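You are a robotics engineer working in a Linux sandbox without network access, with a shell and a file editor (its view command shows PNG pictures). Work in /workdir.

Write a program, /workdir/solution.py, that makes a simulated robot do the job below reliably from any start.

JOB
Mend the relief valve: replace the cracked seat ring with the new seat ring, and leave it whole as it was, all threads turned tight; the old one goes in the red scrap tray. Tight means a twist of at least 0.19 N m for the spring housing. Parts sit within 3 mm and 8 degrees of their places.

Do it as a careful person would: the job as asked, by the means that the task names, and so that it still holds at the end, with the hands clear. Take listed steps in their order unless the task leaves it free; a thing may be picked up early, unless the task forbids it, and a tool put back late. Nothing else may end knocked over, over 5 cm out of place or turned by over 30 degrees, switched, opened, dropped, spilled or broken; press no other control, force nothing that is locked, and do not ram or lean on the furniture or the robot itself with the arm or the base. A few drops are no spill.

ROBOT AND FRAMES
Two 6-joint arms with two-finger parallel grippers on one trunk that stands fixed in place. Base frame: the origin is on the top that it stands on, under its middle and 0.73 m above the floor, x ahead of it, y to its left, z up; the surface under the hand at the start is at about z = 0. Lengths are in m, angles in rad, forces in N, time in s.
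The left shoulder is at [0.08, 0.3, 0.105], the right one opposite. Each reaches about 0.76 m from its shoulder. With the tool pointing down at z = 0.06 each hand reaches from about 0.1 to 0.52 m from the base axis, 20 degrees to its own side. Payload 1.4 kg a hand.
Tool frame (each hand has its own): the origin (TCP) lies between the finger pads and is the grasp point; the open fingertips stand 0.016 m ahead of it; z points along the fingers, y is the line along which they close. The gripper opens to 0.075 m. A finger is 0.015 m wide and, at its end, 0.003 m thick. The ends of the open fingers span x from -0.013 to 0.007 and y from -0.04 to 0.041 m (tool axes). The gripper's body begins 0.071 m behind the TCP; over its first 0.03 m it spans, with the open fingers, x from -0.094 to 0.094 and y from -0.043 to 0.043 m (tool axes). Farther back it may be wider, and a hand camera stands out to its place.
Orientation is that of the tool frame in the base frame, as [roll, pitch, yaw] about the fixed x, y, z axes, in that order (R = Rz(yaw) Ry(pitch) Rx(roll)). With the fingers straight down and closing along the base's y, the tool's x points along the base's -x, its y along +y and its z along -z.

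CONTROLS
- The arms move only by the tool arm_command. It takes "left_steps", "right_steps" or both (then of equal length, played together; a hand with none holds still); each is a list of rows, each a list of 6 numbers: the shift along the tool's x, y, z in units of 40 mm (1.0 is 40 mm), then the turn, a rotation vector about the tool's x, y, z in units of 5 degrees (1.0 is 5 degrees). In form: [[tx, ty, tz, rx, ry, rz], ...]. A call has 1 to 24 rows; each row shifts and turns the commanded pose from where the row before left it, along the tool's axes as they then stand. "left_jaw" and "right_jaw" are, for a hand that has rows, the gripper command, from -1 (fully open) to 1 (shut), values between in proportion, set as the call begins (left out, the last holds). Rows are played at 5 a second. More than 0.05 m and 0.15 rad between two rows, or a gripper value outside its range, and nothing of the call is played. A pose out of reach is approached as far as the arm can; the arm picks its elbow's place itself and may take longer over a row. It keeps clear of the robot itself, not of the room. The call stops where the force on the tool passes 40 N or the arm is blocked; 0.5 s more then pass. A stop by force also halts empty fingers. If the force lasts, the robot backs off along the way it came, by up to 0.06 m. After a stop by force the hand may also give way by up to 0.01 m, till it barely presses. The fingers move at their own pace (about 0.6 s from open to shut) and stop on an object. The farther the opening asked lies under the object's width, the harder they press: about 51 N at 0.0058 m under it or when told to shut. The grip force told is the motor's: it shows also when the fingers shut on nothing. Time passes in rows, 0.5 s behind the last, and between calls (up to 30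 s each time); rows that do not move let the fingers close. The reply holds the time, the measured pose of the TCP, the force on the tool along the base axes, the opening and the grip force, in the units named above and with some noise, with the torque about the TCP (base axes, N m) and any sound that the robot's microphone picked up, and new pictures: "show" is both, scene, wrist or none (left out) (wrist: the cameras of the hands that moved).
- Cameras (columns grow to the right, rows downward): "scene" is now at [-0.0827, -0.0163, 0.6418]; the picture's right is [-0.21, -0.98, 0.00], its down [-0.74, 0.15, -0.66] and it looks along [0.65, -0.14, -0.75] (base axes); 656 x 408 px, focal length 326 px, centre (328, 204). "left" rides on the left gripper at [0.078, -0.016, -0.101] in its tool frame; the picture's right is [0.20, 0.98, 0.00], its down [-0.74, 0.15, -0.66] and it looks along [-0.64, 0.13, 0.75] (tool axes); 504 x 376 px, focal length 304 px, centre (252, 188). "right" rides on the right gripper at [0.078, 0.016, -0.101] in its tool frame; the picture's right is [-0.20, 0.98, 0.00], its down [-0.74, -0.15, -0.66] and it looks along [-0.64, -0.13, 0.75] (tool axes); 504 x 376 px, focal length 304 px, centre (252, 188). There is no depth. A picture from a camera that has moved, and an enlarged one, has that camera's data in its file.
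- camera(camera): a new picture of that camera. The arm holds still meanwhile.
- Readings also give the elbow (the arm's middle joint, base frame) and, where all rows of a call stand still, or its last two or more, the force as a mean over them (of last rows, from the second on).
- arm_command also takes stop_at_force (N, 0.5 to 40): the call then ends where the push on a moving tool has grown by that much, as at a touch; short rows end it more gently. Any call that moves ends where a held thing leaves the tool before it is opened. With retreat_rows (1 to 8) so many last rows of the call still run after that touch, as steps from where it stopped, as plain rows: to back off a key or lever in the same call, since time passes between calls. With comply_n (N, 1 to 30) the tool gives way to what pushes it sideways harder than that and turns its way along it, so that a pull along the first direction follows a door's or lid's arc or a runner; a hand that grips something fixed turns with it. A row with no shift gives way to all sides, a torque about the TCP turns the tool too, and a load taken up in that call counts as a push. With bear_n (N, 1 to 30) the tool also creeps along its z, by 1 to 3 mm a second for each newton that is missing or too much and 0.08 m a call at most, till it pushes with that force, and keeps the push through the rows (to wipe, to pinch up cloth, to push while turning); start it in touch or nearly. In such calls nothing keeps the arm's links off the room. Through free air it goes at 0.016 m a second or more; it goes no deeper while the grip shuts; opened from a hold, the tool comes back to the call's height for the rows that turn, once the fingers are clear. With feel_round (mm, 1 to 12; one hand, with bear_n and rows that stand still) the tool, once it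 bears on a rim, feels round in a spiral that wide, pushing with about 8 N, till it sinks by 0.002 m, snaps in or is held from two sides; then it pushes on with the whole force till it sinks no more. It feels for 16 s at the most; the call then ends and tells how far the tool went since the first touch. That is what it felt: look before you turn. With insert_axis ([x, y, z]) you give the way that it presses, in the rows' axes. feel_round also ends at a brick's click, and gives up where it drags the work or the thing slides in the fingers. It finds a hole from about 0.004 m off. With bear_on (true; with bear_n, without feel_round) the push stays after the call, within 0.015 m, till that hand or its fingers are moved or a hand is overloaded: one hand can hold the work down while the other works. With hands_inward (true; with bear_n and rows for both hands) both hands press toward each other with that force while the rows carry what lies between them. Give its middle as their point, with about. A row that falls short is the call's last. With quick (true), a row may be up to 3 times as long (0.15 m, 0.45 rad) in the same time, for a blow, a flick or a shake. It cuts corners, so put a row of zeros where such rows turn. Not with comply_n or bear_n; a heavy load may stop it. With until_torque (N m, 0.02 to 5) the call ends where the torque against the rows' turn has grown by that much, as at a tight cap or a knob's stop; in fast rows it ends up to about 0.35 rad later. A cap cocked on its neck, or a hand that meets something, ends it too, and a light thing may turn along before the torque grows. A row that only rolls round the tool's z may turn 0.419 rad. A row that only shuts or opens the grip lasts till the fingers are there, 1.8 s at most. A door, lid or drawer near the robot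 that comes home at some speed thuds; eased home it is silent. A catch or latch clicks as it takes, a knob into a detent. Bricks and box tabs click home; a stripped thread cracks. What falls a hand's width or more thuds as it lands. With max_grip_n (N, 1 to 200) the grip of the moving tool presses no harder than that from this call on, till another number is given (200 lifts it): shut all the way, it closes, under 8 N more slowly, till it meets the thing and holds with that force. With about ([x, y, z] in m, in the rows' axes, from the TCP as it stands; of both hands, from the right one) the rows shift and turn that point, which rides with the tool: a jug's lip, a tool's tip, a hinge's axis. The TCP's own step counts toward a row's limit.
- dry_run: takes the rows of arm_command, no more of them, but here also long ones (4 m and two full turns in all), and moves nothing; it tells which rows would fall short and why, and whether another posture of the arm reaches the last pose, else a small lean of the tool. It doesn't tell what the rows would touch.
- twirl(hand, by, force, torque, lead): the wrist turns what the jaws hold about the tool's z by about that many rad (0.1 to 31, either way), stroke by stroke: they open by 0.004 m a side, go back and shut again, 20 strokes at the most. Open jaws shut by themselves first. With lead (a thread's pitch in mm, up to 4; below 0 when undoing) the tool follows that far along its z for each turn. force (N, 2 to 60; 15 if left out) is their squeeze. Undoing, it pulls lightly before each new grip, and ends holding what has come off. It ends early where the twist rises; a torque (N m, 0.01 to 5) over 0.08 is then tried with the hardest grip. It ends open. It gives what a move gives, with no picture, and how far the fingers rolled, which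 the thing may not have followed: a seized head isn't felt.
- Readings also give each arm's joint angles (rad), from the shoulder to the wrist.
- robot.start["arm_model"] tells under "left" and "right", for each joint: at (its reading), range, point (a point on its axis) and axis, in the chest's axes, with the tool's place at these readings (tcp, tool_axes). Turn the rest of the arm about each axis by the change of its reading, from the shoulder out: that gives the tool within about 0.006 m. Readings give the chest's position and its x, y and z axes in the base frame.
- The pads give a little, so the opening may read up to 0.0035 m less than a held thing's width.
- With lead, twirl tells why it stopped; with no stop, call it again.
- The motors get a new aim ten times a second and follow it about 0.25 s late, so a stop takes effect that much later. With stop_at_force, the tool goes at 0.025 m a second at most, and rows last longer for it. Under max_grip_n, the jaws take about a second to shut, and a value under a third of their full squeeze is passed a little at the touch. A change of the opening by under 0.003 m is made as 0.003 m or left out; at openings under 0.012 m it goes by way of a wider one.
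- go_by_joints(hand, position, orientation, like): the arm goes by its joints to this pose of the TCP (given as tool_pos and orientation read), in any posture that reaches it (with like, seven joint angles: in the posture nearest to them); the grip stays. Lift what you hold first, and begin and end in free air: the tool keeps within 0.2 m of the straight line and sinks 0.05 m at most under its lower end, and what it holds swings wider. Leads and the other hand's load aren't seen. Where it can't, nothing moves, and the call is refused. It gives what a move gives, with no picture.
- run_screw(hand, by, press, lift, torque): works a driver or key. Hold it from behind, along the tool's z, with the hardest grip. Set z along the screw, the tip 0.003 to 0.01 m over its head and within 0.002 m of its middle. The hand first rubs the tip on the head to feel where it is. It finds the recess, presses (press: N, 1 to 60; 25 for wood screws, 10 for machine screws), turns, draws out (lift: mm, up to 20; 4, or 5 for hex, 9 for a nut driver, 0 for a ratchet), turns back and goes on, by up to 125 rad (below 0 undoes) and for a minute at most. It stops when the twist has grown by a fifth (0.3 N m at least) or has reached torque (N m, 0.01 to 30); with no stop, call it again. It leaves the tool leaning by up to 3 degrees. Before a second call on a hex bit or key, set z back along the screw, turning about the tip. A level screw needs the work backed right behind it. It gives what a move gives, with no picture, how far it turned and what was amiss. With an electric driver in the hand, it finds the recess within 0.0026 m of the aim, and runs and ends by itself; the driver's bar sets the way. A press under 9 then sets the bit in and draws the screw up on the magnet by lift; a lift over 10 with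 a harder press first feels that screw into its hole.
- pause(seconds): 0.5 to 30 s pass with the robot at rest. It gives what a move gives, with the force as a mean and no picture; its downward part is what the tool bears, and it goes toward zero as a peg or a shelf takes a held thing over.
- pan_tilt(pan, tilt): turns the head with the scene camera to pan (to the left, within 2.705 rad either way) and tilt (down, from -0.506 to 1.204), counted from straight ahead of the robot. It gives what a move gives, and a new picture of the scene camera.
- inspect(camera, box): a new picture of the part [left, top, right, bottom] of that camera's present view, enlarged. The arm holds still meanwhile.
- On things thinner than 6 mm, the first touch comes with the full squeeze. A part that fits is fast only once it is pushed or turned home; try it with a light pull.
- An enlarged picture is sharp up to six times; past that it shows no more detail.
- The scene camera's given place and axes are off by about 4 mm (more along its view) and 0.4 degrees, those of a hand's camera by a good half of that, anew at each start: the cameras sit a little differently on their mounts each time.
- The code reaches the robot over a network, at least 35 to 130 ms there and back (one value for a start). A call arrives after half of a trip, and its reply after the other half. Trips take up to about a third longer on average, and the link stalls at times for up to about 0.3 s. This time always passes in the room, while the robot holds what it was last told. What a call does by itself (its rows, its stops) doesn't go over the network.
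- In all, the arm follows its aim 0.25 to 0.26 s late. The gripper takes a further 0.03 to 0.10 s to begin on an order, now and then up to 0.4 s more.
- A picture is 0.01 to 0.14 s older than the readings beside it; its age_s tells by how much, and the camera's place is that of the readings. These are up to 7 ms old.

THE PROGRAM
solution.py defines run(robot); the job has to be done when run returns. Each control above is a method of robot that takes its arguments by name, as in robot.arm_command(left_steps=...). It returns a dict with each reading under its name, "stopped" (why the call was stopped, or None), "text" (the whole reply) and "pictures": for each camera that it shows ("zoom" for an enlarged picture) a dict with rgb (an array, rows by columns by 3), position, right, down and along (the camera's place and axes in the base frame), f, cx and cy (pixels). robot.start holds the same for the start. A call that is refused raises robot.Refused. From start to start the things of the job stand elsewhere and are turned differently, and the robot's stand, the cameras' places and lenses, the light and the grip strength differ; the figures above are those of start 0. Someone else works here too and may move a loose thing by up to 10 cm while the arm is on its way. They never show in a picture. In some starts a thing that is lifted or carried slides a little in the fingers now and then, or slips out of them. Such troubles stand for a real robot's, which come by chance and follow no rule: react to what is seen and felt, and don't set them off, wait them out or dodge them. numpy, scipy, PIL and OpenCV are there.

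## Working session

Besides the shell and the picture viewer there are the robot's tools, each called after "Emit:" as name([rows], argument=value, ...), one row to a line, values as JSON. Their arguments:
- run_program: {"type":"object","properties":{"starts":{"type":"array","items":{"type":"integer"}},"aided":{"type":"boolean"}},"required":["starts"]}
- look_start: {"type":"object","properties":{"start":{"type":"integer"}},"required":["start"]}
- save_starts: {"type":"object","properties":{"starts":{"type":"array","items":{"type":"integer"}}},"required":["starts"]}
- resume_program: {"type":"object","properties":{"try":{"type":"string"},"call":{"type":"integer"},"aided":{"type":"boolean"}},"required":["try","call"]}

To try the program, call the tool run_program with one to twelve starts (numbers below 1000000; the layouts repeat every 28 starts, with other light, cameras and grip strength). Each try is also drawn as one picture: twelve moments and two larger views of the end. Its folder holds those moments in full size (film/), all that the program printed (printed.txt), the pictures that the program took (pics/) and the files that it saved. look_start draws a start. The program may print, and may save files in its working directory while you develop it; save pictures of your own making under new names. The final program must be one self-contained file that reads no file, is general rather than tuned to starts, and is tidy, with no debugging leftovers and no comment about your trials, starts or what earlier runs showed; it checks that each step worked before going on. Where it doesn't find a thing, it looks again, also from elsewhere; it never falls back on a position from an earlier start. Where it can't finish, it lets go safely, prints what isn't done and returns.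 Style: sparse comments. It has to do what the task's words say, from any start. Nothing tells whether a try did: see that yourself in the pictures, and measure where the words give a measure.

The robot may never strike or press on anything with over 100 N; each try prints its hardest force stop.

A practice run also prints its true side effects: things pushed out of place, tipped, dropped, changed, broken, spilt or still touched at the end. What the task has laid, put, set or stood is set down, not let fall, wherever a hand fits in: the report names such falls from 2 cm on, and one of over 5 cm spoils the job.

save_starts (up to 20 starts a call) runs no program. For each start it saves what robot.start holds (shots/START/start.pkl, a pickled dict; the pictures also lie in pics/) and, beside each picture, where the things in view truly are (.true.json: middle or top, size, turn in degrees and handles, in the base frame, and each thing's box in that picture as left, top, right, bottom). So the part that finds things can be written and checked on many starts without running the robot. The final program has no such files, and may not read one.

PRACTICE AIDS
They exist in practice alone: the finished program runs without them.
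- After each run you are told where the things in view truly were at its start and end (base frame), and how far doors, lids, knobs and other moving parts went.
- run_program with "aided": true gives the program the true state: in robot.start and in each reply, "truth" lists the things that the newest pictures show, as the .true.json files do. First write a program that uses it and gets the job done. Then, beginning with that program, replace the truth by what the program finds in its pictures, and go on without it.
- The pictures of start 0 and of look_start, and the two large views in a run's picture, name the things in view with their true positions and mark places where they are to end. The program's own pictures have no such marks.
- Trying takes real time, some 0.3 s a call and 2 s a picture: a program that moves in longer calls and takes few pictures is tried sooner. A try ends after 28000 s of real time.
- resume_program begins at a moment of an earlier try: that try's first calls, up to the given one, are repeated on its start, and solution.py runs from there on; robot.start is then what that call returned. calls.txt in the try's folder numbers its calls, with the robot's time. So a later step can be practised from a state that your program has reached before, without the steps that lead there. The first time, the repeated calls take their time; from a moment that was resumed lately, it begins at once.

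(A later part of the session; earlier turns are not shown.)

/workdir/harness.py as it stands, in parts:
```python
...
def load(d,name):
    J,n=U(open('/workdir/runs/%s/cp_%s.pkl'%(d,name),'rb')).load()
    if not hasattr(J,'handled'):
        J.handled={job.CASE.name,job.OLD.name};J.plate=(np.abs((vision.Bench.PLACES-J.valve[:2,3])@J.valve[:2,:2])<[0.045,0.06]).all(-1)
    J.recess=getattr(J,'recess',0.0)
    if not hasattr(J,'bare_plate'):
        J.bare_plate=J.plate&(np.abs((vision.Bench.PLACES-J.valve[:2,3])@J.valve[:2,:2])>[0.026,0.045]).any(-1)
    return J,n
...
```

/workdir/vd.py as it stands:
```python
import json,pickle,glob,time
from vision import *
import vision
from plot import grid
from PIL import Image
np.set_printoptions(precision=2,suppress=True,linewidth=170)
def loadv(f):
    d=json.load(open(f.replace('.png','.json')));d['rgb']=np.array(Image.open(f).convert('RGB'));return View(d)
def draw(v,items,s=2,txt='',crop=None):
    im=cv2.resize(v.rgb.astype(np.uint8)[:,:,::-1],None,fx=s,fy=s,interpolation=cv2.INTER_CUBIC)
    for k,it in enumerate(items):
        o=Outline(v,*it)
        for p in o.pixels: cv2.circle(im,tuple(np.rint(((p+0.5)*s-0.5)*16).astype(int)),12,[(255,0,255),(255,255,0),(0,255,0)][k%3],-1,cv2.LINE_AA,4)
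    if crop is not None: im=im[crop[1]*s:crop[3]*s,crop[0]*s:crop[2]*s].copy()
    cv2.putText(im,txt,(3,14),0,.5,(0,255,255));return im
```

```bash
cd /workdir && sed -n 1,470p job.py
```

```text
from vision import *

# z: its foot on the valve; colour: shows `patch` above its foot; at: the tool's point that goes `hold` above its foot
Part = namedtuple("Part", "name shape z height colour patch at hold lean opening width play force weight")
CASE = Part("spring housing", HOUSING, THREAD_START, 0.093, "brass", 0.06,
            (-0.002, 0, 0), 0.08, 0.45, 0.075, 0.044, 0.0025, 35, 3.0)
POPPET = Part("poppet and spring", STACK, SEAT_TOP, 0.063, "black", 0.052,
              (-0.002, 0, 0.0056), 0.0042, 0.6, 0.05, 0.027, 0.0012, 18, 1.0)
OLD = Part("cracked seat ring", OLD_RING, SEAT, 0.012, "brown", 0.009,
           (0, 0, 0.012), 0.0078, 0.3, 0.042, 0.0241, 0.0018, 18, 0.0)
NEW = OLD._replace(name="new seat ring", shape=NEW_RING, colour="pale")
PITCH = 0.0015 / (2 * np.pi)
SNUG, TIGHT = 0.2, 0.55
# Down over the poppet's tip, its disc and the thread: the foot's height, the drop to it and how true the aim has to be
HOUSING_STAGES = (0.124, 0.016, 0.0018), (0.076, 0.017, 0.0012), (THREAD_START + 0.001, 0.013, 0.0009)


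class Slipped(Trouble):
    pass


def grasp(part, foot, heading, lean):
    return tool(foot + part.hold * UP, heading, lean, part.at)


def backed(T, by):
    return T @ frame([0, 0, -by])


def fallen(part):
    if part is CASE:
        return part._replace(shape=TOPPLED, at=(-0.002, 0, 0.004), hold=0.074, opening=0.06, force=50)
    return part._replace(shape=part.shape.either_way(part.height), hold=part.height / 2)


def tipped(part, middle, yaw, rise=0.0, gap=0.0):
    """Pose of a part with its middle over a place, and its axis rising from the table by an angle."""
    R = rot(yaw * UP) @ rot([0, np.pi / 2 - rise, 0])
    return frame([*(middle[:2] - part.height / 2 * R[:2, 2]), gap + part.width / 2 * np.cos(rise)], R)


def coloured(view, part, pose):
    """Whether the part's colour shows where it should; for the poppet, that of the button on top of its spring."""
    patch = around(pose, 0.01, part.patch - 0.002, part.patch + 0.002)
    pixels = np.clip(view.project(patch), 0, view.size - 1).astype(int)
    return getattr(Bench(view), part.colour)[pixels[:, 1], pixels[:, 0]].mean() > 0.3


def best_fit(view, shape, poses, spread):
    return max((fit(view, shape, pose, spread)[:2] for pose in poses), key=lambda found: found[1])


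def hand_spheres(hand, T, opening):
    finger = np.array([[0, 1.5, 11, 4], [-3, 4, 0, 8], [-9, 8, -22, 16], [-12, 13, -50, 26]]) / 1000
    finger[:, 1] += opening / 2
    body = [[0, 0, -105, 43], [-60, 0, -105, 36], *product((-75, 75), (-25, 25), [-86], [25])]
    wrist = [[0, 0, -170, 45], [-83, 0, -166, 50], [-44, 0, -240, 45]]
    spheres = np.vstack([finger * [1, -1, 1, 1], finger, np.array(body + wrist) / 1000, [*hand.camera[:3, 3], 0.025]])
    return apply(T, spheres[:, :3]), spheres[:, 3]


def lowest(hand, T):
    centres, radii = hand_spheres(hand, T, 0)
    return (centres[:, 2] - radii).min()


class Repair:
    def __init__(self, robot):
        self.robot = robot
        self.hands = [Hand(robot, "left"), Hand(robot, "right")]
        self.fitted, self.parked, self.ring, self.handled = [OLD, POPPET, CASE], None, None, set()
        self.foot, self.thread, self.held_back = SHOULDER, 5.05 * 2 * np.pi, False
        self.label, self.recess = 0.0, 0.0

    # Seeing

    def corrected(self, view):
        view.pose = view.pose @ frame([0, 0, self.recess])
        return view

    def scene(self, points=None):
        return self.corrected(take(self.robot, "scene", self.lens, points))

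    def turn_head(self, pan, tilt):
        self.lens = self.corrected(View(self.robot.pan_tilt(pan=pan, tilt=tilt)["pictures"]["scene"]))

    def at_valve(self, z):
        return self.valve[:3, 3] + z * UP

    @property
    def valve_top(self):
        return max([SEAT + 0.005] + [part.z + part.height for part in self.fitted])

    def gazes(self):
        """Directions for the head, and the same again with the hands lifted aside."""
        directions = (0.1, 0.95), (0.5, 0.9), (-0.4, 0.9), (0.1, 0.6)
        yield from directions
        for hand in self.hands:
            aside = hand.reachable(turned(raised(hand.pose, 0.05), 0.25 * np.sign(hand.base[1]), hand.base))
            self.go(hand, raised(hand.pose, 0.03), aside)
        yield from directions

    def find_valve(self):
        """Finds the valve; its size in the picture tells how far the head's camera is off along its view."""
        for self.gaze in self.gazes():
            self.turn_head(*self.gaze)
            for spot in Bench(self.lens).housings(SHOULDER):
                spot = raised(spot, -SHOULDER)
                view = self.scene(around(spot, 0.095, 0, 0.13))
                guesses = [spot @ frame([0, 0, 0], rot(yaw * UP)) for yaw in np.arange(4) * np.pi / 4]
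                pose, support = best_fit(view, CLOSED, guesses, loose(0.008, 0, 0.25))
                if support > 0.7:
                    self.recess = -pose[2, 3] / view.pose[2, 2]
                    self.valve = nudged(pose, self.recess * view.pose[:3, 2])
                    off = np.abs((Bench.PLACES - self.valve[:2, 3]) @ pose[:2, :2])
                    self.plate = (off < PLATE_HALF[:2]).all(-1)
                    self.bare_plate = self.plate & (off > [0.026, 0.045]).any(-1)
                    self.main, self.helper = sorted(self.hands, key=lambda hand: norm(hand.base - pose[:2, 3]))
                    return
        raise Trouble("the valve is not in sight")

    def cameras(self):
        """The head's camera, then the main hand's from several places, then the head's turned aside."""
        yield self.scene
        hand = self.main
        for swing in (0, -0.6, 0.6, -1.2):
            bearing = hand.bearing(self.at_valve(0)) - swing * np.sign(hand.base[1])
            goal = tool([*hand.base + 0.23 * toward(bearing), 0.17], bearing, 0.15)
            if self.room(hand, goal) > 0.01:
                self.travel(hand, goal, jaw=0.075)
                yield hand.look
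        self.stand_by(hand)
        for pan in (-0.6, 0.6):
            self.turn_head(self.gaze[0] + pan, 1.1)
            yield self.scene

    def spots(self, bench, part):
        """Where a view suggests that the part stands, and where it may lie on its side."""
        if part is CASE:
            return bench.housings(0), bench.labels()
        if part is POPPET:
            return bench.springs(), ()
        colour, valve = getattr(bench, part.colour), shape_blocker(BOSS.topped(OLD_RING, SEAT), self.valve)
        on_plate, on_table = ([spot for spot in spots if not valve(apply(spot, [0.009 * UP]), bench.view.eye)]
                              for spots in (bench.rings(colour, ~colour, PLATE, self.plate),
                                            bench.rings(colour, bench.mat)))
        return (on_plate + on_table, on_table) if part.name in self.handled else (on_table, ())

    def find(self, part, cameras):
        """Where the part stands or lies, or None."""
        for camera in cameras:
            standing, lying = self.spots(Bench(camera()), part)
            for spot in standing:
                view = camera(around(spot, 0.035, 0, part.height))
                pose, support, _ = fit(view, part.shape, spot, loose([0.004, 0.004, 0.001]))
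                if support > 0.62 and coloured(view, part, pose):
                    return frame([*pose[:2, 3], spot[2, 3]])
            for spot in lying:
                guesses = [tipped(part, spot[:3, 3], yaw) for yaw in np.arange(12) * np.pi / 6]
                view = camera(around(spot, 0.025 + part.height / 2, 0, part.width))
                spread = loose(part.width * np.array([0.18, 0.18, 0.11]), 0.1, 0.2)
                pose, support = best_fit(view, fallen(part).shape, guesses, spread)
                if support > 0.68 and coloured(view, part, pose):
                    return pose

    def survey(self, part=None, pose=None):
        """Maps how far each place is from things on the table, leaving out one that is to be picked up."""
        self.turn_head(*self.gaze)
        bench = Bench(self.lens)
        free = bench.flat(bench.mat, 0) > 0.5
        if part:
            cells, behind = np.pad(Bench.PLACES.reshape(-1, 2), ((0, 0), (0, 1))), shape_blocker(part.shape, pose)
            covered = behind(cells, bench.view.eye) | behind(cells, pose[:3, 3] + UP)
            free |= distance_transform_edt(~covered.reshape(free.shape)) * Bench.CELL < 0.008
        on_plate = part is not None and pose[2, 3] == PLATE
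        free[self.plate] = (bench.flat(bench.brass, PLATE)[self.plate] < 0.5) & on_plate
        free = cv2.morphologyEx(free.astype(np.uint8), cv2.MORPH_CLOSE, np.ones((3, 3)))
        sheets = cv2.morphologyEx((bench.flat(bench.pale, 0) > 0.5).astype(np.uint8), cv2.MORPH_OPEN, np.ones((14, 14)))
        ahead = Bench.PLACES[..., 0] > self.valve[0, 3] + 0.05
        layers = [(free | self.bare_plate | (bench.flat(bench.mat, z) > 0.5), z + 0.014) for z in (0.012, 0.026)]
        self.gaps = [(distance_transform_edt(layer) * Bench.CELL, top)
                     for layer, top in ((free, 0.012), *layers, (~ahead | (sheets == 0), 0.2))]

    def stacked(self):
        return [shape_blocker(part.shape, frame(self.at_valve(part.z))) for part in self.fitted]

    def blockers(self):
        """What may hide the valve's body from a camera."""
        return self.stacked() + [shape_blocker(hand.part.shape, hand.carried) for hand in self.hands if hand.part]

    def screens(self, part):
        """What may hide a part on the table from a camera."""
        parked = [] if self.parked is None or part.name == CASE.name else [shape_blocker(HOUSING, self.parked)]
        return [shape_blocker(BOSS, self.valve), *self.stacked(), *parked]

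    def sight_boss(self, hand):
        hand.sight(hand.look(around(self.valve, 0.05, 0.01, 0.085)), BOSS, self.valve, self.blockers())

    def see_held(self, hand, shift=0.002, tilt=0.04):
        """Finds how the part lies between the fingers, also if it has slid or swung."""
        pose, part, axes = hand.carried, hand.part, np.kron(np.eye(2), hand.pose[:3, :3])
        view = hand.look(around(pose, 0.03, -0.02, part.height + 0.005))
        blockers = hand.fingers() + (self.screens(part) if pose[2, 3] < 0.04 else [])
        seen, support, _ = fit(view, part.shape, pose, axes * [shift, 0.0005, shift, 0.008, tilt, 0.008], blockers)
        if support < 0.7:
            spread = axes * [0.005, 0.001, 0.007, 0.01, 0.15, 0.01]
            slid, better, _ = fit(view, part.shape, raised(pose, -0.008), spread, blockers)
            if better > support + 0.12:
                seen, support = slid, better
        if support > 0.5:
            hand.held = inv(hand.pose) @ seen
        print("held", hand.held[:3, 3] * 1000, "axis", hand.held[:3, 2], "op %.1f" % (hand.opening * 1000))  #D
        return support

    def see_seated(self, hand, part):
        """How far the part is off its place on the valve; None if it is not there, or not whole."""
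        place = frame(self.at_valve(part.z))
        view = hand.look(around(self.valve, 0.05, 0.01, part.z + part.height))
        hand.sight(view, BOSS, self.valve, [*self.blockers(), shape_blocker(part.shape, place)])
        seen, support, _ = fit(view, part.shape, place, loose(0.002, 0.05), hand.fingers())
        print("seated", twist(place, seen) * 1000, coloured(view, part, seen))  #D
        if support > 0.45 and coloured(view, part, seen):
            return twist(place, seen)

    # Planning and moving

    def room(self, hand, T, opening=0.075, skip=(), sinking=0.0):
        """Least distance between the hand at a pose and anything else, also with the other hand sinking past it."""
        centres, radii = hand_spheres(hand, T, opening)
        cells = np.clip((centres[:, :2] - Bench.CORNER) / Bench.CELL, 0, np.array(self.plate.shape) - 1).astype(int)
        columns = [(gap[cells[:, 0], cells[:, 1]], top) for gap, top in self.gaps]
        posts = [((0, 0), 0.05, 0.15), ((-0.1, 0), 0.05, 0.6)]
        for base in (other.base for other in self.hands):
            posts += [(base, 0.06, 0.3), (base + [0, 0.07], 0.04, 0.06), (base - [0, 0.07], 0.04, 0.06)]
        if "valve" not in skip:
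            posts.append((self.valve[:2, 3], 0.024, self.valve_top))
        if self.parked is not None and CASE.name not in skip:
            posts.append((self.parked[:2, 3], 0.024, CASE.height))
        columns += [(np.maximum(norm(centres[:, :2] - at, axis=1) - radius, 0), top) for at, radius, top in posts]
        other = self.hands[hand is self.hands[0]]
        beside, sizes = hand_spheres(other, other.pose, other.opening)
        apart = centres[:, None] - beside
        apart[..., 2] -= np.clip(apart[..., 2], -sinking, 0)
        return min(*((np.hypot(gap, np.maximum(centres[:, 2] - top, 0)) - radii).min() for gap, top in columns),
                   (norm(apart, axis=-1) - sizes - radii[:, None]).min() - 0.03,
                   (centres[8:, 2] - radii[8:]).min())

    def merit(self, hand, poses, **room):
        """How far a run of poses keeps from joint limits and obstacles: 1 will do, 3 is ample."""
        merit, q = 3, None
        for T in poses:
            q, margin = hand.solve(T, q)
            merit = min(merit, margin / 0.05, margin / 0.005, self.room(hand, T, **room) / 0.008)
            if merit < -1.6:
                break
        return merit

    def choose(self, hand, point, lean, poses, leans=(0,), turn=0.0, drawback=lambda T: 0.0, **room):
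        """The best heading and lean for a set of poses at a point, and their merit."""
        best = (-np.inf,)
        for change, swing in product(leans, np.linspace(-1.6, 1.6, 17)):
            heading = hand.bearing(point) + swing
            run = poses(heading, lean + change)
            cost = 0.25 * abs(swing - turn) + abs(change) + drawback(run[0])
            if 3 - cost >= best[0]:
                merit = self.merit(hand, run, **room)
                best = max(best, (merit - cost, merit, heading, lean + change))
        print("choose", point, "swing %.2f lean %.2f merit %.1f" % (best[2] - hand.bearing(point), best[3], best[1]))  #D
        return best[2], best[3], best[1]

    def free_places(self, hand, near):
        """Places to set a part down, out of the way of the valve, the arms and the new ring, with their scores."""
        places = Bench.PLACES[::5, ::5].reshape(-1, 2)
        gap = np.minimum(self.gaps[0][0][::5, ::5].ravel(), 0.07)
        centre = self.valve[:2, 3]
        keep_off = [(centre + 0.13 * (other.base - centre) / norm(other.base - centre), 0.085) for other in self.hands]
        for at, distance in keep_off + [(centre, 0.14)] + ([] if self.ring is None else [(self.ring[:2, 3], 0.12)]):
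            gap = np.minimum(gap, norm(places - at, axis=1) - distance + 0.07)
        reach = norm(places - hand.base, axis=1)
        score = gap - 0.1 * norm(places - near[:2], axis=1) - np.abs(reach - np.clip(reach, 0.27, 0.42))
        for _ in range(6):
            i = score.argmax()
            yield np.r_[places[i], 0], score[i]
            score = np.where(norm(places - places[i], axis=1) < 0.04, -np.inf, score)

    def check(self, hand):
        """Looks into a stop or a change of the grip; tells whether the last move ran to its end."""
        stopped = hand.reply["stopped"]
        if stopped and not (hand.part and "left the tool" in stopped):
            raise Trouble(f"the {hand.name} arm was stopped: {stopped}")
        if hand.part and (stopped or not hand.holds()):
            hand.jaws(0, hand.part.force)
            self.confirm(hand)
        return not stopped

    def confirm(self, hand):
        """Sees that the part is still held. The poppet has to be held by its disc, or it falls from the spring."""
        part, before = hand.part, hand.held
        if hand.opening > part.width - 0.006:
            support = self.see_held(hand)
            if part is not POPPET or support > 0.65 and hand.holds() and norm(twist(before, hand.held)[:3]) < 0.005:
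                return
        hand.held = before
        raise Slipped(f"the {part.name} slipped out of the fingers")

    def go(self, hand, *goals, **options):
        for goal in goals:
            for _ in range(3):
                hand.move(goal, **options)
                if self.check(hand):
                    break

    def clear_height(self, hand):
        return max(self.valve_top, 0.11) + 0.03 + (max(hand.part.hold - 0.005, 0) if hand.part else 0)

    def travel(self, hand, goal, **options):
        rises = [(T, self.clear_height(hand) - 0.014 - lowest(hand, T)) for T in (hand.pose, goal)]
        self.go(hand, *(hand.reachable(raised(T, rise)) for T, rise in rises if rise > 0.01), goal, **options)
        if hand.adrift:
            hand.set_aim()

    def stand_by(self, hand, lean=0.45):
        outward = np.sign(hand.base[1])
        bearing = outward * max(outward * hand.bearing(self.at_valve(0)) + 0.95, 0)
        self.travel(hand, tool([*hand.base + 0.3 * toward(bearing), self.clear_height(hand)], bearing, lean))

    def prepare(self):
        self.find_valve()
        for hand in self.hands:
            if not hand.find_fingers():
                self.stand_by(hand, 0.2)
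                hand.find_fingers()
            self.stand_by(hand)
        self.survey()
        self.ring = self.find(NEW, [self.scene])
        self.calibrate(self.helper, (0.0, 0.4))
        self.stand_by(self.helper)
        self.calibrate(self.main, (-0.7, 0.7, 0.0))
        self.plan_strokes()

    def calibrate(self, hand, turns):
        def poses(heading, lean):
            return [tool(self.at_valve(0.02), heading, lean, (-0.05, 0, 0.19))]
        seen = 0
        for turn in (*turns, -0.4, 1.0):
            heading, lean, _ = self.choose(hand, self.at_valve(0), 0.35, poses, (0, -0.2, 0.2, 0.35), turn)
            self.travel(hand, poses(heading, lean)[0])
            view = hand.look(around(self.valve, 0.085, 0, 0.11))
            if hand.sight(view, CLOSED, self.valve):
                seen, self.label = seen + 1, self.label + label(view, raised(self.valve, SHOULDER))
            if seen == len(turns):
                return
        if not seen:
            raise Trouble(f"the {hand.name} camera does not find the valve")

    # Taking and letting go

    def grip(self, hand, part, pose):
        hand.rest()
        hand.jaws(0, part.force)
        hand.part, hand.held = part, inv(hand.pose) @ pose
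        hand.held[1, 3] = 0
        self.handled.add(part.name)

    def lift(self, hand):
        """Lifts the gripped part a little; if it does not come along as it was taken, it is let go where it lay."""
        self.see_held(hand, 0.001, 0.03)
        aside, _, ahead = apply(hand.held, hand.part.hold * UP) - hand.part.at
        self.held_back = False
        if hand.holds() and max(abs(aside), ahead) < 0.005:
            start, taken, lay = hand.pose, hand.held, hand.carried
            hand.load = hand.part.weight
            if not hand.move(hand.reachable(raised(start, 0.014)), step=0.003) or not hand.holds():
                hand.jaws(0, hand.part.force)
            self.see_held(hand)
            risen, slid = hand.carried[2, 3] - lay[2, 3], twist(taken, hand.held)
            print("lift", "risen %.1f" % (risen * 1000), "slid", slid * 1000, "op %.1f" % (hand.opening * 1000))  #D
            steady = norm(slid[:3]) < 0.003 + 0.1 * hand.part.hold and norm(slid[3:]) < 0.15
            if hand.holds() and risen > 0.004 and steady:
                return True
            self.held_back = hand.pose[2, 3] - start[2, 3] < 0.008
            print("hand rose", (hand.pose[2, 3] - start[2, 3]) * 1000)  #D
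            if hand.opening > 0.015:
                hand.move(raised(hand.pose, -risen if hand.holds() else start[2, 3] - hand.pose[2, 3]), step=0.003)
        self.release(hand)
        return False

    def release(self, hand, back=0.045):
        opening, hand.part, hand.load = hand.part.opening, None, 0.0
        hand.rest()
        hand.jaws(opening)
        if back:
            self.go(hand, backed(hand.pose, back), step=0.012)

    def touch_down(self, hand, goal, farther=0.0):
        """Lowers the hand from just over the goal till what it holds is borne."""
        for depth in np.arange(0.007, 0.014 + farther, 0.006):
            self.go(hand, raised(goal, -depth), step=0.004)
            if hand.pose[2, 3] > goal[2, 3] - depth + 0.0035:
                break

    def close_in(self, hand, part, pose, goal):
        """Takes a part off the table, steering by the hand's camera; tells whether it came up."""
        self.travel(hand, backed(goal, 0.07), jaw=part.opening)
        for stage, doubt in enumerate((0.004, 0.002, 0.0015)):
            view = hand.look(around(pose, 0.025 + 3 * doubt, 0, part.height))
            spread = loose(doubt, 8 * doubt, 15 * doubt) if pose[2, 2] < 0.5 else loose([doubt, doubt, 0.0015])
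            seen, support, knowledge = fit(view, part.shape, pose, spread, hand.fingers() + self.screens(part))
            if stage and knowledge is None:
                seen = pose
            elif support < (0.38 if stage else 0.5):
                self.go(hand, backed(hand.pose, 0.02 * stage))
                return False
            pose, goal = seen, seen @ inv(pose) @ goal
            if stage < 2:
                self.go(hand, backed(goal, 0.028 * (1 - stage)), step=0.01)
        hand.inch(part.at, apply(goal, part.at), 0.0006 + 0.01 * part.hold)
        self.grip(hand, part, pose)
        return self.lift(hand)

    def pick_up(self, hand, part, turn):
        pose = self.find(part, self.cameras())
        if pose is None:
            raise Trouble(f"the {part.name} cannot be found")
        self.stand_by(hand)
        self.survey(part, pose)
        if pose[2, 2] < 0.5:
            self.stand_up(part, pose)
            return False
        if part is CASE:
            self.parked = pose

        def poses(heading, lean):
            T = grasp(part, pose[:3, 3], heading, lean)
            return [T, backed(T, 0.028), backed(T, 0.07), raised(T, 0.05 + part.hold)]

        def unseen(T):
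            outline = around(pose, part.width / 2, 0, part.height)
            return np.any([screen(outline, (T @ hand.camera)[:3, 3]) for screen in self.screens(part)], 0).mean()
        lean, leans = (self.lean, (0,)) if part is CASE else (part.lean, (0, 0.15, -0.15, 0.3, 0.42))
        heading, lean, _ = self.choose(hand, pose[:3, 3], lean, poses, leans, turn, unseen,
                                       opening=part.opening, skip=[part.name])
        return self.close_in(hand, part, pose, poses(heading, lean)[0])

    def tipping_ways(self, part, pose, rise, least):
        """Hands, grips and ways that take a fallen part to a free place and raise its axis by an angle."""
        middle, yaw = apply(pose, part.height / 2 * UP), np.arctan2(pose[1, 2], pose[0, 2])
        flat, options = tipped(part, middle, yaw), []
        hands = [hand for hand in self.hands if not hand.part]
        for slant, hand, side in product((0.68, 0.5) if rise else (0.5, 0.25, 0, -0.35, 0.68), hands, (1, -1)):
            goal = pose @ inv(flat) @ tool(apply(flat, part.hold * UP), yaw + np.pi * (side > 0), side * slant, part.at)
            if self.merit(hand, [goal, backed(goal, 0.035), backed(goal, 0.07)], opening=part.opening) > least:
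                places = self.free_places(hand, middle if rise else self.at_valve(0))
                for (spot, score), turn in product(places, np.arange(-8, 9) / 3):
                    askew = abs(np.arccos(np.cos(yaw + turn - hand.bearing(spot))) - 2.3)
                    awkward = 0 if rise else askew + 4 * abs(norm(spot[:2] - hand.base) - 0.33)
                    options.append((0.1 * abs(turn) - 40 * score + awkward, hand, goal, spot, turn))
        for _, hand, goal, spot, turn in sorted(options, key=lambda option: option[0]):
            way = [tipped(part, middle + share * (spot - middle), yaw + share * turn, share * rise, 0.04)
                   for share in np.linspace(0, 1, 9)]
            way.append(tipped(part, spot, yaw + turn, rise))
            ends = np.vstack([apply(place, [[0, 0, 0], [0, 0, part.height]]) for place in way[2:]])
            if (norm(ends[:, :2] - self.valve[:2, 3], axis=1).min() > 0.05
                    and self.merit(hand, way[::-1] @ inv(pose) @ goal, opening=part.opening) > least):
                yield hand, goal, way

    def plan_righting(self, part, pose):
        """A way to stand a fallen part up, or else to lay it so that there is one. A ring tips the last bit itself."""
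        full = np.pi / 2 if part.height > part.width else 1.0
        for least, rise in ((1.2, full), (0.3, full), (1.2, 0), (0.3, 0), *product((-0.6, -1.6), (full, 0))):
```

```bash
cd /workdir && sed -n 470,923p job.py
```

```text
        for least, rise in ((1.2, full), (0.3, full), (1.2, 0), (0.3, 0), *product((-0.6, -1.6), (full, 0))):
            for hand, goal, way in islice(self.tipping_ways(part, pose, rise, least), 0, 24, 4):
                if rise or any(self.tipping_ways(part, way[-1], full, max(least, -0.6))):
                    print("righting", least, hand.name, "lean", goal[:3, 2], "to", way[-1][:3, 2:].T)  #D
                    return hand, goal, way
        raise Trouble(f"the {part.name} lies where no hand can take it")

    def stand_up(self, part, pose):
        self.parked = None if part is CASE else self.parked
        hand, goal, way = self.plan_righting(fallen(part), pose)
        with suppress(Slipped):
            if self.close_in(hand, fallen(part), pose, goal):
                for T in way[:-1] @ inv(hand.held):
                    self.go(hand, T, step=0.012)
                    self.see_held(hand)
                for gap in (0.02, 0.008):
                    self.go(hand, self.laid(hand, raised(way[-1], gap)), step=0.008)
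                    self.see_held(hand)
                self.touch_down(hand, self.laid(hand, way[-1]))
        if hand.part:
            self.release(hand)
        self.stand_by(hand)

    def take_from_valve(self, hand, part):
        foot = self.at_valve(part.z)

        def poses(heading, lean):
            T = grasp(part, foot, heading, lean)
            return [T, raised(T, 0.035), backed(T, 0.05)]
        self.survey()
        heading, lean, _ = self.choose(hand, foot, part.lean, poses, (0, 0.15, -0.15), opening=0.05, skip=["valve"])
        goal, _, before = poses(heading, lean)
        self.travel(hand, before, jaw=0.05)
        if part is POPPET and self.see_seated(hand, part) is None:
            self.fitted.remove(part)
            return False
        for stop in (raised(goal, 0.004), goal):
            self.sight_boss(hand)
            self.go(hand, stop)
        hand.inch(part.at, foot + part.hold * UP, 0.0006)
        for _ in range(3):
            self.grip(hand, part, frame(foot))
            if hand.opening < part.width + part.play:
                break
            self.release(hand, back=0)
            hand.sink(part.at, -0.0018)
        else:
            return False
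        if hand.opening < 0.018:
            self.fitted.remove(part)
        self.sight_boss(hand)
        hand.held = inv(hand.pose) @ frame(foot)
        return self.lift(hand)

    def fetch(self, hand, part):
        for turn in (0, 0, -0.8, 0.8, 0, -1.4, 1.4, 0):
            if part not in self.fitted:
                self.stand_by(hand)
                if self.pick_up(hand, part, turn):
                    self.parked = None if part is CASE else self.parked
                    return
            elif self.unscrew(hand) if part is CASE else self.take_from_valve(hand, part):
                self.fitted.remove(part)
                return
        raise Trouble(f"the {part.name} cannot be got hold of")

    def may_be_on_valve(self, part):
        if part is not CASE:
            return part is POPPET or self.find(part, [self.scene]) is None
        guesses = [frame(self.at_valve(z)) for z in (THREAD_START, 0.068, 0.082)]
        view = self.scene(around(self.valve, 0.05, 0.03, 0.19))
        seen, support = best_fit(view, HOUSING, guesses, loose([0.002, 0.002, 0.004], 0.04))
        self.foot = seen[2, 3] if seen[2, 3] > THREAD_START + 0.003 else THREAD_START
        return support > 0.6

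    def put_back(self, hand):
        """Lowers what is left of the poppet's stack in the fingers, onto the rest if that is on the valve."""
        hand.part, miss = POPPET._replace(width=hand.opening), self.at_valve(self.valve_top) - hand.carried[:3, 3]
        with suppress(Slipped):
            if norm(miss[:2]) < 0.02:
                self.touch_down(hand, nudged(hand.pose, miss * [1, 1, 0]), max(-miss[2], 0))
            else:
                self.set_down(hand)

    def transfer(self, hand, part, put, arrived=lambda: False):
        """Puts a part where it belongs; if it is lost on the way, it is sought and taken again."""
        for _ in range(6):
            if hand.part is not part:
                self.fetch(hand, part)
            try:
                return put(hand)
            except Slipped as slip:
                print(slip)
            if hand.part is POPPET and hand.opening > 0.015:
                self.put_back(hand)
            if hand.part:
                self.release(hand, back=0)
            self.fitted.append(part)
            self.go(hand, hand.reachable(raised(hand.pose, 0.025)))
            for arm in (hand, self.helper) if part is CASE else (hand,):
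                self.stand_by(arm)
            if not self.may_be_on_valve(part):
                self.fitted.remove(part)
            if arrived():
                return
        raise Trouble(f"the {part.name} keeps slipping")

    def centre(self, hand, point, gap, within, observe):
        """Brings the held part to where the shoulder alone would lower it by the gap onto a point."""
        for _ in range(4):
            observe(hand)
            at = hand.held[:3, 3]
            slope = hand.point_slopes(at)[:, 1]
            target = point + gap * slope / slope[2]
            print("miss", (hand.carried[:3, 3] - target) * 1000)  #D
            if norm((hand.carried[:3, 3] - target)[:2]) < within:
                break
            hand.inch(at, target, 0.6 * within)
            self.check(hand)

    def let_down(self, hand, foot, gap, within, observe):
        """Lowers the held part's foot to a point of the valve's axis; where it catches, aims to the other side."""
        aim = foot
        for extra in (0, 0.003, 0.003, 0.003, 0.003, 0.003, 0.003):
            q = hand.solve(self.upright(hand, aim), hand.q)[0]
            q[1] += (gap + extra) / hand.point_slopes(hand.held[:3, 3])[2, 1]
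            self.go(hand, hand.forward(q)[0], step=0.006)
            if hand.adrift:
                hand.set_aim()
            self.centre(hand, aim, gap, within, observe)
            misses = []
            for lower in (hand.sink, hand.stir):
                lower(hand.held[:3, 3], hand.carried[2, 3] - foot[2] + 0.005)
                self.check(hand)
                observe(hand)
                misses.append(hand.carried[:3, 3] - foot)
                print("down", 0.003 * (len(misses) - 1), misses[-1] * 1000)  #D
                if misses[-1][2] < 0.002:
                    return
            aside = misses[0] * [1, 1, 0]
            aim = aim - aside * min(0.4 + 0.0006 / norm(aside), 0.002 / norm(aside))
        raise Trouble(f"the {hand.part.name} does not go into its place")

    # The spring housing

    def on_housing(self, foot, heading):
        return grasp(CASE, self.at_valve(foot), heading, self.lean)

    def plan_strokes(self):
        """Finds the lean and the range of headings over which the main hand can turn the housing."""
        hand = self.main

        def poses(heading, lean):
            return [grasp(CASE, self.at_valve(z), heading, lean) for z in (SHOULDER, 0.15)]
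        self.middle, self.lean, _ = self.choose(hand, self.at_valve(0), CASE.lean, poses, (0, 0.1, 0.2), skip=["valve"])
        self.sweep = []
        for way in (-1, 1):
            heading, q = self.middle, None
            for _ in range(32):
                T = self.on_housing(THREAD_START, heading + way * 0.05)
                q, margin = hand.solve(T, q)
                if margin < 0.09 or self.room(hand, T, skip=["valve"]) < 0.01:
                    break
                heading += way * 0.05
            self.sweep.append(heading)

    def swing(self, hand, heading, rise=0.0, turn=0.13, **options):
        """Swings the hand round the valve's axis; tells whether the twist stopped it."""
        shares = np.linspace(0, 1, int(abs(heading - self.heading) / turn) + 2)[1:]
        goals = [self.on_housing(self.foot + rise * s, self.heading + (heading - self.heading) * s) for s in shares]
        hand.move(*goals, turn=1.0, **options)
        stopped, axis = hand.reply["stopped"] or "", hand.pose[:3, 1]
        if stopped and "torque" not in stopped and "left the tool" not in stopped:
            raise Trouble(f"the {hand.name} arm was stopped: {stopped}")
        self.heading = self.middle + (np.arctan2(-axis[0], axis[1]) - self.middle + np.pi) % (2 * np.pi) - np.pi
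        return "torque" in stopped

    def take_hold(self, hand, heading):
        hand.jaws(CASE.opening)
        self.swing(hand, heading)
        hand.settle(self.on_housing(self.foot, heading), 0.002)

    def foot_after(self, turn):
        return np.clip(self.foot + PITCH * turn, SHOULDER, THREAD_START)

    def stroke(self, hand, start, end, force, **options):
        """One turn of the housing along its thread; tells whether the twist stopped it."""
        self.take_hold(hand, start)
        hand.jaws(0, force)
        if abs(hand.opening - CASE.width) > 0.004:
            raise Trouble("the fingers miss the spring housing")
        resisted = self.swing(hand, end, self.foot_after(end - start) - self.foot, **options)
        self.foot = self.foot_after(self.heading - start)
        if hand.opening < CASE.width - 0.01:
            hand.jaws(CASE.opening)
            self.reach_housing(hand)
        print("stroke %.2f -> %.2f (%.2f)" % (start, self.heading, end), "Mz", hand.reply[hand.name + "_moment"][2], "op %.1f" % (hand.opening * 1000))  #D
        return resisted

    def reach_housing(self, hand):
        self.heading = self.middle
        goal = self.on_housing(self.foot, self.middle)
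        self.travel(hand, backed(goal, 0.05), jaw=CASE.opening)
        hand.sight(hand.look(around(self.valve, 0.08, 0, 0.14)), BODY.topped(HOUSING, self.foot), self.valve)
        self.go(hand, goal)

    def unscrew(self, hand):
        low, high = self.sweep
        self.reach_housing(hand)
        while self.thread > 0.1:
            self.stroke(hand, low, min(high, low + self.thread), CASE.force)
            self.thread -= min(high - low, self.thread)
        self.take_hold(hand, self.middle)
        self.grip(hand, CASE, frame(self.at_valve(self.foot)))
        lifted = self.lift(hand)
        self.thread = high - low if self.held_back and self.foot <= THREAD_START else 0.0
        return lifted

    def laid(self, hand, place):
        """The tool pose that brings the held part's foot and axis to those of a place, with the least roll."""
        axes = hand.carried[:3, :3]
        return frame(place[:3, 3], rot(np.cross(axes[:, 2], place[:3, 2])) @ axes) @ inv(hand.held)

    def upright(self, hand, foot):
        return self.laid(hand, frame(foot))

    def set_down(self, hand):
        """Stands the held part on a free place of the table, and tells where."""
        part = hand.part

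        def poses(heading, lean):
            return [grasp(part, spot + z * UP, heading, lean) for z in (0, 0.13)]
        options = []
        for spot, score in self.free_places(hand, self.at_valve(0)):
            heading, _, merit = self.choose(hand, spot, hand.lean, poses)
            options.append((score + 0.015 * merit, spot, heading))
        _, spot, heading = max(options, key=lambda option: option[0])
        self.travel(hand, grasp(part, spot + 0.03 * UP, heading, hand.lean))
        self.see_held(hand)
        self.go(hand, self.upright(hand, spot + 0.008 * UP), step=0.008)
        self.touch_down(hand, self.upright(hand, spot))
        place = frame(hand.carried[:3, 3] * [1, 1, 0])
        self.release(hand)
        return place

    def draw_off(self, hand):
        """Raises the housing along the valve's axis till it is clear of the poppet's tip."""
        for foot in (0.085, 0.115, 0.15):
            if foot > hand.carried[2, 3]:
                self.go(hand, self.upright(hand, self.at_valve(foot)), step=0.008)
        self.see_held(hand)
        if hand.carried[2, 3] < 0.146:
            self.go(hand, hand.reachable(self.upright(hand, self.at_valve(0.152))), step=0.008)

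    def park_housing(self, hand):
        if norm(hand.carried[:2, 3] - self.valve[:2, 3]) < 0.02:
            self.draw_off(hand)
        place = self.set_down(hand)
        view = hand.look(around(place, 0.04, 0, 0.1))
        self.parked, support, _ = fit(view, HOUSING, place, loose(0.003), hand.fingers())
        if support < 0.55:
            raise Slipped("the spring housing does not stand where it was set down")
        self.stand_by(hand)

    def watch_housing(self, hand):
        """Finds the held housing with the helper's camera, measured from the valve."""
        watcher, pose = self.helper, hand.carried
        watcher.sight(watcher.look(around(self.valve, 0.065, 0, 0.06)), BOSS, self.valve, self.blockers())
        view = watcher.look(around(pose, 0.026, -0.003, 0.064))
        for spread in (loose([0.002, 0.002, 0.004], 0.015), loose(0.006, 0.06)):
            seen, support, _ = fit(view, HOUSING, pose, spread, hand.fingers() + watcher.fingers())
            print("housing at", (seen[:3, 3] - self.at_valve(0)) * 1000, seen[:2, 2] * 1000)  #D
            if support > 0.65:
                hand.held = inv(hand.pose) @ seen
                return

    def hold_over_valve(self, hand, heading):
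        above = self.on_housing(0.16, heading)
        self.go(hand, hand.reachable(raised(above, max(0.16 - apply(above, hand.held[:3, 3])[2], 0))))
        self.see_held(hand)

    def label_error(self, hand):
        """How far the held housing has to turn to face as it did at first."""
        seen = label(hand.look(around(hand.carried, 0.03, 0.02, 0.06)), hand.carried)
        return np.radians(max(range(-90, 90), key=lambda degrees: (np.roll(seen, degrees, 1) * self.label).sum()))

    def put_housing_on(self, hand):
        watcher = self.helper

        def poses(heading, lean):
            return [tool(self.at_valve(0.08), heading, lean, (-0.106, 0, 0.118))]
        self.go(hand, hand.reachable(raised(hand.pose, self.clear_height(hand) - hand.pose[2, 3])))
        self.see_held(hand)
        self.hold_over_valve(hand, self.middle)
        print("label %.0f" % np.degrees(self.label_error(hand)))  #D
        self.hold_over_valve(hand, self.middle + np.clip(self.label_error(hand), -0.7, 0.7))
        print("label now %.0f" % np.degrees(self.label_error(hand)))  #D
        heading, lean, _ = self.choose(watcher, self.at_valve(0), 0.6, poses, (0, 0.1, -0.1), sinking=0.17)
        self.travel(watcher, poses(heading, lean)[0], jaw=0.075)
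        self.watch_housing(hand)
        for foot, gap, within in HOUSING_STAGES:
            self.let_down(hand, self.at_valve(foot), gap, within, self.watch_housing)
        self.release(hand, back=0)
        self.fitted.append(CASE)
        self.foot = THREAD_START
        self.stand_by(watcher)

    def tighten(self, hand):
        """Turns the housing slowly and hard; tells whether it stands up to the full twist twice running."""
        start = self.middle + 0.3
        return all(self.stroke(hand, start, start - 0.6, 45, turn=0.02, until_torque=TIGHT) for _ in range(2))

    def screw_on(self):
        hand, (low, high) = self.main, self.sweep
        self.reach_housing(hand)
        for _ in range(int(6 * 2 * np.pi / (high - low)) + 2):
            if self.stroke(hand, high, low, 15, until_torque=SNUG) and self.tighten(hand):
                break
        else:
            raise Trouble("the spring housing does not come tight")
        hand.jaws(CASE.opening)
        self.go(hand, backed(hand.pose, 0.06))
        self.stand_by(hand)
        view = self.scene(around(self.valve, 0.095, 0, 0.15))
        body = fit(view, BODY, self.valve, loose(0.001))[0]
        seen, support, _ = fit(view, HOUSING, raised(body, SHOULDER + 0.002), loose([0, 0, 0.003]))
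        print("final foot %.1f" % ((seen[2, 3] - body[2, 3]) * 1000))  #D
        if support > 0.6 and seen[2, 3] - body[2, 3] > SHOULDER + 0.003:
            raise Trouble("the spring housing has stuck before it was home")

    # The inner parts

    def hold_poppet(self, hand):
        self.go(hand, raised(hand.pose, 0.03), step=0.008)
        self.confirm(hand)
        self.stand_by(hand, hand.lean)

    def ring_in_tray(self):
        bench = Bench(self.scene())
        tray = bench.tray()
        for spot in bench.rings(~bench.red, bench.red, 0.004):
            if tray is not None and (np.abs(apply(inv(tray), spot[:3, 3]))[:2] < [0.06, 0.045]).all():
                return True
        return False

    def find_tray(self):
        for pan in (0, -0.6, 0.6):
            self.turn_head(self.gaze[0] + pan, self.gaze[1])
            tray = Bench(self.lens).tray()
            if tray is not None:
                self.turn_head(*self.gaze)
                return tray[:3, 3]
        raise Trouble("the red scrap tray is not in sight")

    def scrap(self, hand):
        def poses(heading, lean):
            return [grasp(OLD, self.tray + z * UP, heading, lean) for z in (0.047, 0.072)]
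        for _ in range(3):
            heading, lean, _ = self.choose(hand, self.tray, OLD.lean, poses, (0, 0.15, 0.3), opening=OLD.opening)
            self.travel(hand, poses(heading, lean)[1])
            seen = Bench(hand.look()).tray()
            if seen is not None and norm(seen[:3, 3] - self.tray) < 0.02:
                break
            self.stand_by(hand)
            self.tray = self.find_tray()
        else:
            self.travel(hand, poses(heading, lean)[1])
        goal = grasp(OLD, self.tray + 0.004 * UP, heading, lean)
        self.go(hand, raised(goal, 0.012))
        self.touch_down(hand, goal)
        self.release(hand, back=0)
        self.stand_by(hand)
        if not self.ring_in_tray() and self.find(OLD, [self.scene]) is not None:
            self.tray = self.find_tray()
            raise Slipped("the cracked seat ring lies beside the tray")
        print("in tray", self.ring_in_tray())  #D

    def watch_seat(self, hand):
        self.sight_boss(hand)
        self.see_held(hand, 0.001, 0.02)

    def seat(self, hand):
        """Sets the held part on the valve's axis, and sees that it stays there."""
        part, foot = hand.part, self.at_valve(hand.part.z)

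        def poses(heading, lean):
            return [grasp(part, foot + z * UP, heading, lean) for z in (0.03, 0.005)]
        heading, lean, _ = self.choose(hand, foot, hand.lean, poses, opening=0.05, skip=["valve"])
        self.travel(hand, poses(heading, lean)[0])
        self.see_held(hand)
        self.sight_boss(hand)
        self.let_down(hand, foot, 0.0085, 0.0008, self.watch_seat)
        self.release(hand)
        miss = self.see_seated(hand, part)
        if miss is None or norm(miss[:3]) > 0.003 or norm(miss[3:]) > 0.14:
            raise Slipped(f"the {part.name} does not sit right")
        self.fitted.append(part)
        self.stand_by(hand)

    # The job

    def remove_housing(self):
        self.transfer(self.main, CASE, self.park_housing)

    def remove_poppet(self):
        self.transfer(self.helper, POPPET, self.hold_poppet)

    def scrap_old_ring(self):
        self.tray = self.find_tray()
        self.transfer(self.main, OLD, self.scrap, self.ring_in_tray)

    def fit_new_ring(self):
        self.transfer(self.main, NEW, self.seat)

    def fit_poppet(self):
        self.transfer(self.helper, POPPET, self.seat)

    def fit_housing(self):
        self.transfer(self.main, CASE, self.put_housing_on, lambda: CASE in self.fitted and self.foot == THREAD_START)

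    def give_up(self):
        """Sets down what the hands hold, and takes them clear."""
        for hand in (self.main, self.helper):
            with suppress(Trouble, self.robot.Refused):
                if hand.part:
                    self.set_down(hand)
            with suppress(Trouble, self.robot.Refused):
                hand.part, hand.load = None, 0.0
                hand.rest()
                hand.jaws(0.075)
                self.stand_by(hand)


STEPS = ((Repair.prepare, "find the valve"),
         (Repair.remove_housing, "take the spring housing off"),
         (Repair.remove_poppet, "lift the poppet and spring out"),
         (Repair.scrap_old_ring, "put the cracked seat ring in the scrap tray"),
         (Repair.fit_new_ring, "fit the new seat ring"),
         (Repair.fit_poppet, "put the poppet and spring back"),
         (Repair.fit_housing, "put the spring housing back"),
         (Repair.screw_on, "turn the spring housing tight"))


def run(robot):
    repair = Repair(robot)
    for done, (step, _) in enumerate(STEPS):
        try:
            step(repair)
        except (Trouble, robot.Refused, np.linalg.LinAlgError) as trouble:
            if done:
                repair.give_up()
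            print(f"Stopped: {trouble}. Not done: {'; '.join(text for _, text in STEPS[done:])}.")
            return
    print("The relief valve is mended.")
```

```bash
cd /workdir && cat harness.py && tail -n 25 runs/088_start4060/calls.txt | cut -c1-220; sed -n 112,122p runs/088_start4060/calls.txt | cut -c1-260
```

```text
import sys,pickle,os,time,json,traceback,builtins
import numpy as np,cv2
import motion,vision,job
from vd import draw
np.set_printoptions(precision=2,suppress=True,linewidth=170)
class Proxy:
    def __init__(s,robot,start=None):
        s._r=robot;s.n=0;s.start=start or robot.start;s.Refused=robot.Refused;s.t=0;s.truth={}
    def __getattr__(s,k):
        f=getattr(s._r,k)
        def g(**kw):
            r=f(**kw);s.n+=1;s.t=r.get('time',s.t);s.last=r
            for t in r.get('truth',[]) or []: s.truth[t['name']]=t
            if r.get('stopped'): log('  STOP',k,r['stopped'])
            for l in r['text'].split('\n'):
                if 'sound' in l.lower() or 'heard' in l.lower(): log('  SOUND',l[:200])
                elif k in ('arm_command','go_by_joints') and not l.startswith(('left_','right_','chest','head','time','left joints','right joints','stopped in')) and l.strip(): log('  NOTE',l[:200])
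            return r
        return g
R=None;LOG=None;MOT=[]
def log(*a):
    LOG.write('[%d %.0f] '%(R.n,R.t)+' '.join(str(x) for x in a)+'\n');LOG.flush()
def instrument():
    fit0=vision.fit;cnt=[0]
    def fit(view,shape,pose,spread,blockers=()):
        out=fit0(view,shape,pose,spread,blockers)
        who=sys._getframe(1).f_code.co_name
        if who=='<genexpr>':
            who=sys._getframe(3).f_code.co_name
            if out[1]<0.6: return out
        if who=='sight': who=sys._getframe(2).f_code.co_name+'.s'
        d=motion.twist(pose,out[0])*1e3;cnt[0]+=1
        log('  fit%03d'%cnt[0],who,'sup %.2f'%out[1],d.round(1))
        try: cv2.imwrite('ov/%03d.jpg'%cnt[0],draw(view,[(shape,out[0],blockers)],2,'%d %s %.2f'%(cnt[0],who,out[1])))
        except Exception as e: log('draw',e)
        pickle.dump(([(view.pose,view.f,view.centre)],pose,spread,out[0],R.n),open('ov/%03d.pkl'%cnt[0],'wb'))
        return out
    vision.fit=job.fit=fit
    play0=motion.Arm.play
    def play(s,rows,jaw=None,**o):
        q0=s.q.copy()
        ok=play0(s,rows,jaw,**o)
        r=s.reply;h=s.name;f=sys._getframe(1);kind=f.f_code.co_name
        if kind=='send': f=sys._getframe(2);kind=f.f_code.co_name
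        qa=s.q.copy()
        for _ in range(4):
            T,Jm=s.chain(qa);qa=qa+np.linalg.solve(Jm,motion.twist(T,s.aim))
        MOT.append(dict(h=h,n=R.n,q0=q0,aims=[qa],q=s.q.copy(),free=(None if kind=='jaws' else kind=='follow'),op=s.opening,grip=r[h+'_grip_force'],F=r[h+'_ft_force'],M=r[h+'_moment'],pose=s.pose,want=f.f_locals.get('q',s.q) if kind=='follow' else s.q))
        return ok
    motion.Arm.play=play
    job.print=log;vision.print=log
def droppers(plan):
    """plan: list of [step, part name, rise]; lets the part fall once when the hand has risen that far"""
    play0=motion.Arm.play;low={}
    def play(s,rows,jaw=None,**o):
        d=next((d for d in plan if s.part and d[0]==STEP[0] and d[1]==s.part.name),None)
        if not s.part: low.pop(s.name,None)
        if d is None or jaw is not None: return play0(s,rows,jaw,**o)
        z0=low.setdefault(s.name,s.pose[2,3]);T=s.pose
        for i,r in enumerate(rows):
            T=T@motion.frame(np.array(r[:3])*0.04,motion.rot(np.radians(5)*np.array(r[3:])))
            if (d[2](np.linalg.norm(T[:2,3]-JJ[0].valve[:2,3]),T[2,3]-z0) if callable(d[2]) else T[2,3]-z0>d[2]):
                if not play0(s,rows[:i+1],None,**o): return False
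                plan.remove(d);log('DROP',d[:2],'at',s.carried[:3,3]*1e3)
                play0(s,[[0.]*6]*(3 if len(d)<4 else 1),s.opening+0.005);play0(s,[[0.]*6]*3,0)
                s.reply['stopped']='the held thing left the tool';s.aim=s.chain(s.q)[0];s.adrift=True
                return False
        return play0(s,rows,jaw,**o)
    motion.Arm.play=play
STEP=[''];JJ=[]
def snap(J,name): J.turn_head(*J.gaze);cv2.imwrite(name+'.jpg',J.scene(vision.around(J.valve,0.16,0,0.08)).rgb[:,:,::-1].astype(np.uint8))
def seed(robot): return np.random.default_rng(int(np.asarray(robot.start['pictures']['scene']['rgb'],np.int64).sum()))
class OldPart(tuple):
    def __new__(c,*a): return tuple.__new__(c,a)
    name=property(lambda s:s[0])
class U(pickle.Unpickler):
    def find_class(s,m,n): return OldPart if n=='Part' else super().find_class(m,n)
def load(d,name):
    J,n=U(open('/workdir/runs/%s/cp_%s.pkl'%(d,name),'rb')).load()
    if not hasattr(J,'handled'):
        J.handled={job.CASE.name,job.OLD.name};J.plate=(np.abs((vision.Bench.PLACES-J.valve[:2,3])@J.valve[:2,:2])<[0.045,0.06]).all(-1)
    J.recess=getattr(J,'recess',0.0)
    if not hasattr(J,'bare_plate'):
        J.bare_plate=J.plate&(np.abs((vision.Bench.PLACES-J.valve[:2,3])@J.valve[:2,:2])>[0.026,0.045]).any(-1)
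    return J,n
def save(J,name):
    for o in (J,*J.hands): o.robot=None
    pickle.dump((J,R.n),open('cp_%s.pkl'%name,'wb'))
    for o in (J,*J.hands): o.robot=R
def main(robot,resume=None,until=None,extra=None,resync=False,drops=None,tolerate=()):
    global R,LOG
    os.makedirs('ov',exist_ok=True);LOG=open('log.txt','w');R=Proxy(robot);instrument()
    if drops: droppers(drops)
    steps=[f.__name__ for f,_ in job.STEPS]
    if resume:
        d,name=resume;J,R.n=load(d,name)
        P={p.name:p for p in (job.CASE,job.POPPET,job.OLD,job.NEW)};J.fitted=[P[p.name] for p in J.fitted]
        for h in J.hands: h.part=h.part and P[h.part.name];h.adrift=getattr(h,'adrift',False);h.squeeze=h.reply[h.name+'_grip_force']
        for o in (J,*J.hands): o.robot=R
        steps=steps[steps.index(name)+1:] if name in steps else []
        if resync:
            for h in J.hands: h.read(robot.start);h.aim=h.chain(h.q)[0] if h.name in resync else h.aim
    else: J=job.Repair(R)
    JJ.append(J)
    try:
        for st in steps:
            if until=='': break
            log('==',st);STEP[0]=st
            try: getattr(J,st)()
            except motion.Trouble as err:
                if st not in tolerate: raise
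                log('TOLERATED',err);print(st,err);snap(J,st)
                if J.main.part: J.release(J.main,0)
                J.stand_by(J.main)
            save(J,st)
            if st==until: break
        if extra: extra(J,R,log)
    except Exception as err:
        log(traceback.format_exc());print(traceback.format_exc().strip().split('\n')[-1])
        if isinstance(err,(motion.Trouble,robot.Refused)) and STEP[0]!='prepare':
            save(J,'failed');log('== give_up');J.give_up()
            snap(J,'end')
    for h in J.hands: log(h.name,'offsets',h.offsets*1e3,'shift',h.shift*1e3)
    log('end');pickle.dump(MOT,open('mot.pkl','wb'))
142 279.0 s arm_command
143 279.1 s camera
144 279.2 s inspect
145 281.3 s arm_command
146 281.3 s camera
147 284.6 s arm_command
148 284.7 s camera
149 284.8 s inspect
150 289.1 s arm_command
151 289.2 s camera
152 290.7 s arm_command
153 292.1 s pan_tilt
154 292.2 s camera
155 292.4 s inspect
156 294.4 s pan_tilt
157 294.4 s camera
158 294.6 s inspect
159 295.5 s arm_command
160 296.5 s arm_command
161 297.3 s arm_command
162 298.0 s arm_command
163 299.2 s arm_command
164 300.0 s arm_command
165 301.5 s pan_tilt
166 301.6 s inspect
112 236.1 s arm_command
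113 236.2 s inspect
114 236.4 s inspect
115 238.1 s arm_command
116 238.1 s inspect
117 239.6 s arm_command
118 239.7 s inspect
119 240.6 s arm_command
120 244.1 s arm_command
121 245.8 s arm_command
122 246.0 s inspect
```

```bash
cd /workdir && ls runs/088_start4060 | head -30; python - <<'E'
import pickle,numpy as np
np.set_printoptions(precision=4,suppress=True,linewidth=170)
M=pickle.load(open('runs/088_start4060/mot.pkl','rb'))
for m in M:
    if 110<=m['n']<=122: print(m['n'],m['h'],'z %.1f'%(m['pose'][2,3]*1e3),'op %.1f'%(m['op']*1e3),m['grip'],m['aims'][0]-m['q'])
E
```

```text
calls.txt
cp_failed.pkl
cp_prepare.pkl
cp_remove_housing.pkl
end.jpg
film
film.png
log.txt
mot.pkl
ov
pics
printed.txt
solution.py
110 left z 82.8 op 50.0 0.0 [ 0.0013  0.0004  0.0005 -0.0004 -0.0059 -0.0008]
111 left z 82.8 op 50.0 0.0 [-0.0009  0.0002 -0.0006  0.0007 -0.0022 -0.0006]
112 left z 82.8 op 26.9 14.4 [-0.0011  0.0002 -0.0003  0.0005 -0.0027  0.0007]
115 left z 93.8 op 26.9 14.9 [-0.0006 -0.0214 -0.0181  0.0012 -0.0016 -0.0003]
117 left z 120.3 op 26.9 14.3 [-0.0011 -0.022  -0.0188  0.0003 -0.0021  0.    ]
119 left z 137.2 op 28.2 0.0 [-0.0005 -0.0173 -0.0218  0.008  -0.0013  0.0012]
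120 left z 142.6 op 24.5 14.6 [ 0.0038 -0.015   0.0101  0.0134  0.0101  0.0135]
121 left z 142.5 op 24.5 15.6 [ 0.0046 -0.0151  0.0099  0.0136  0.01    0.0133]
```

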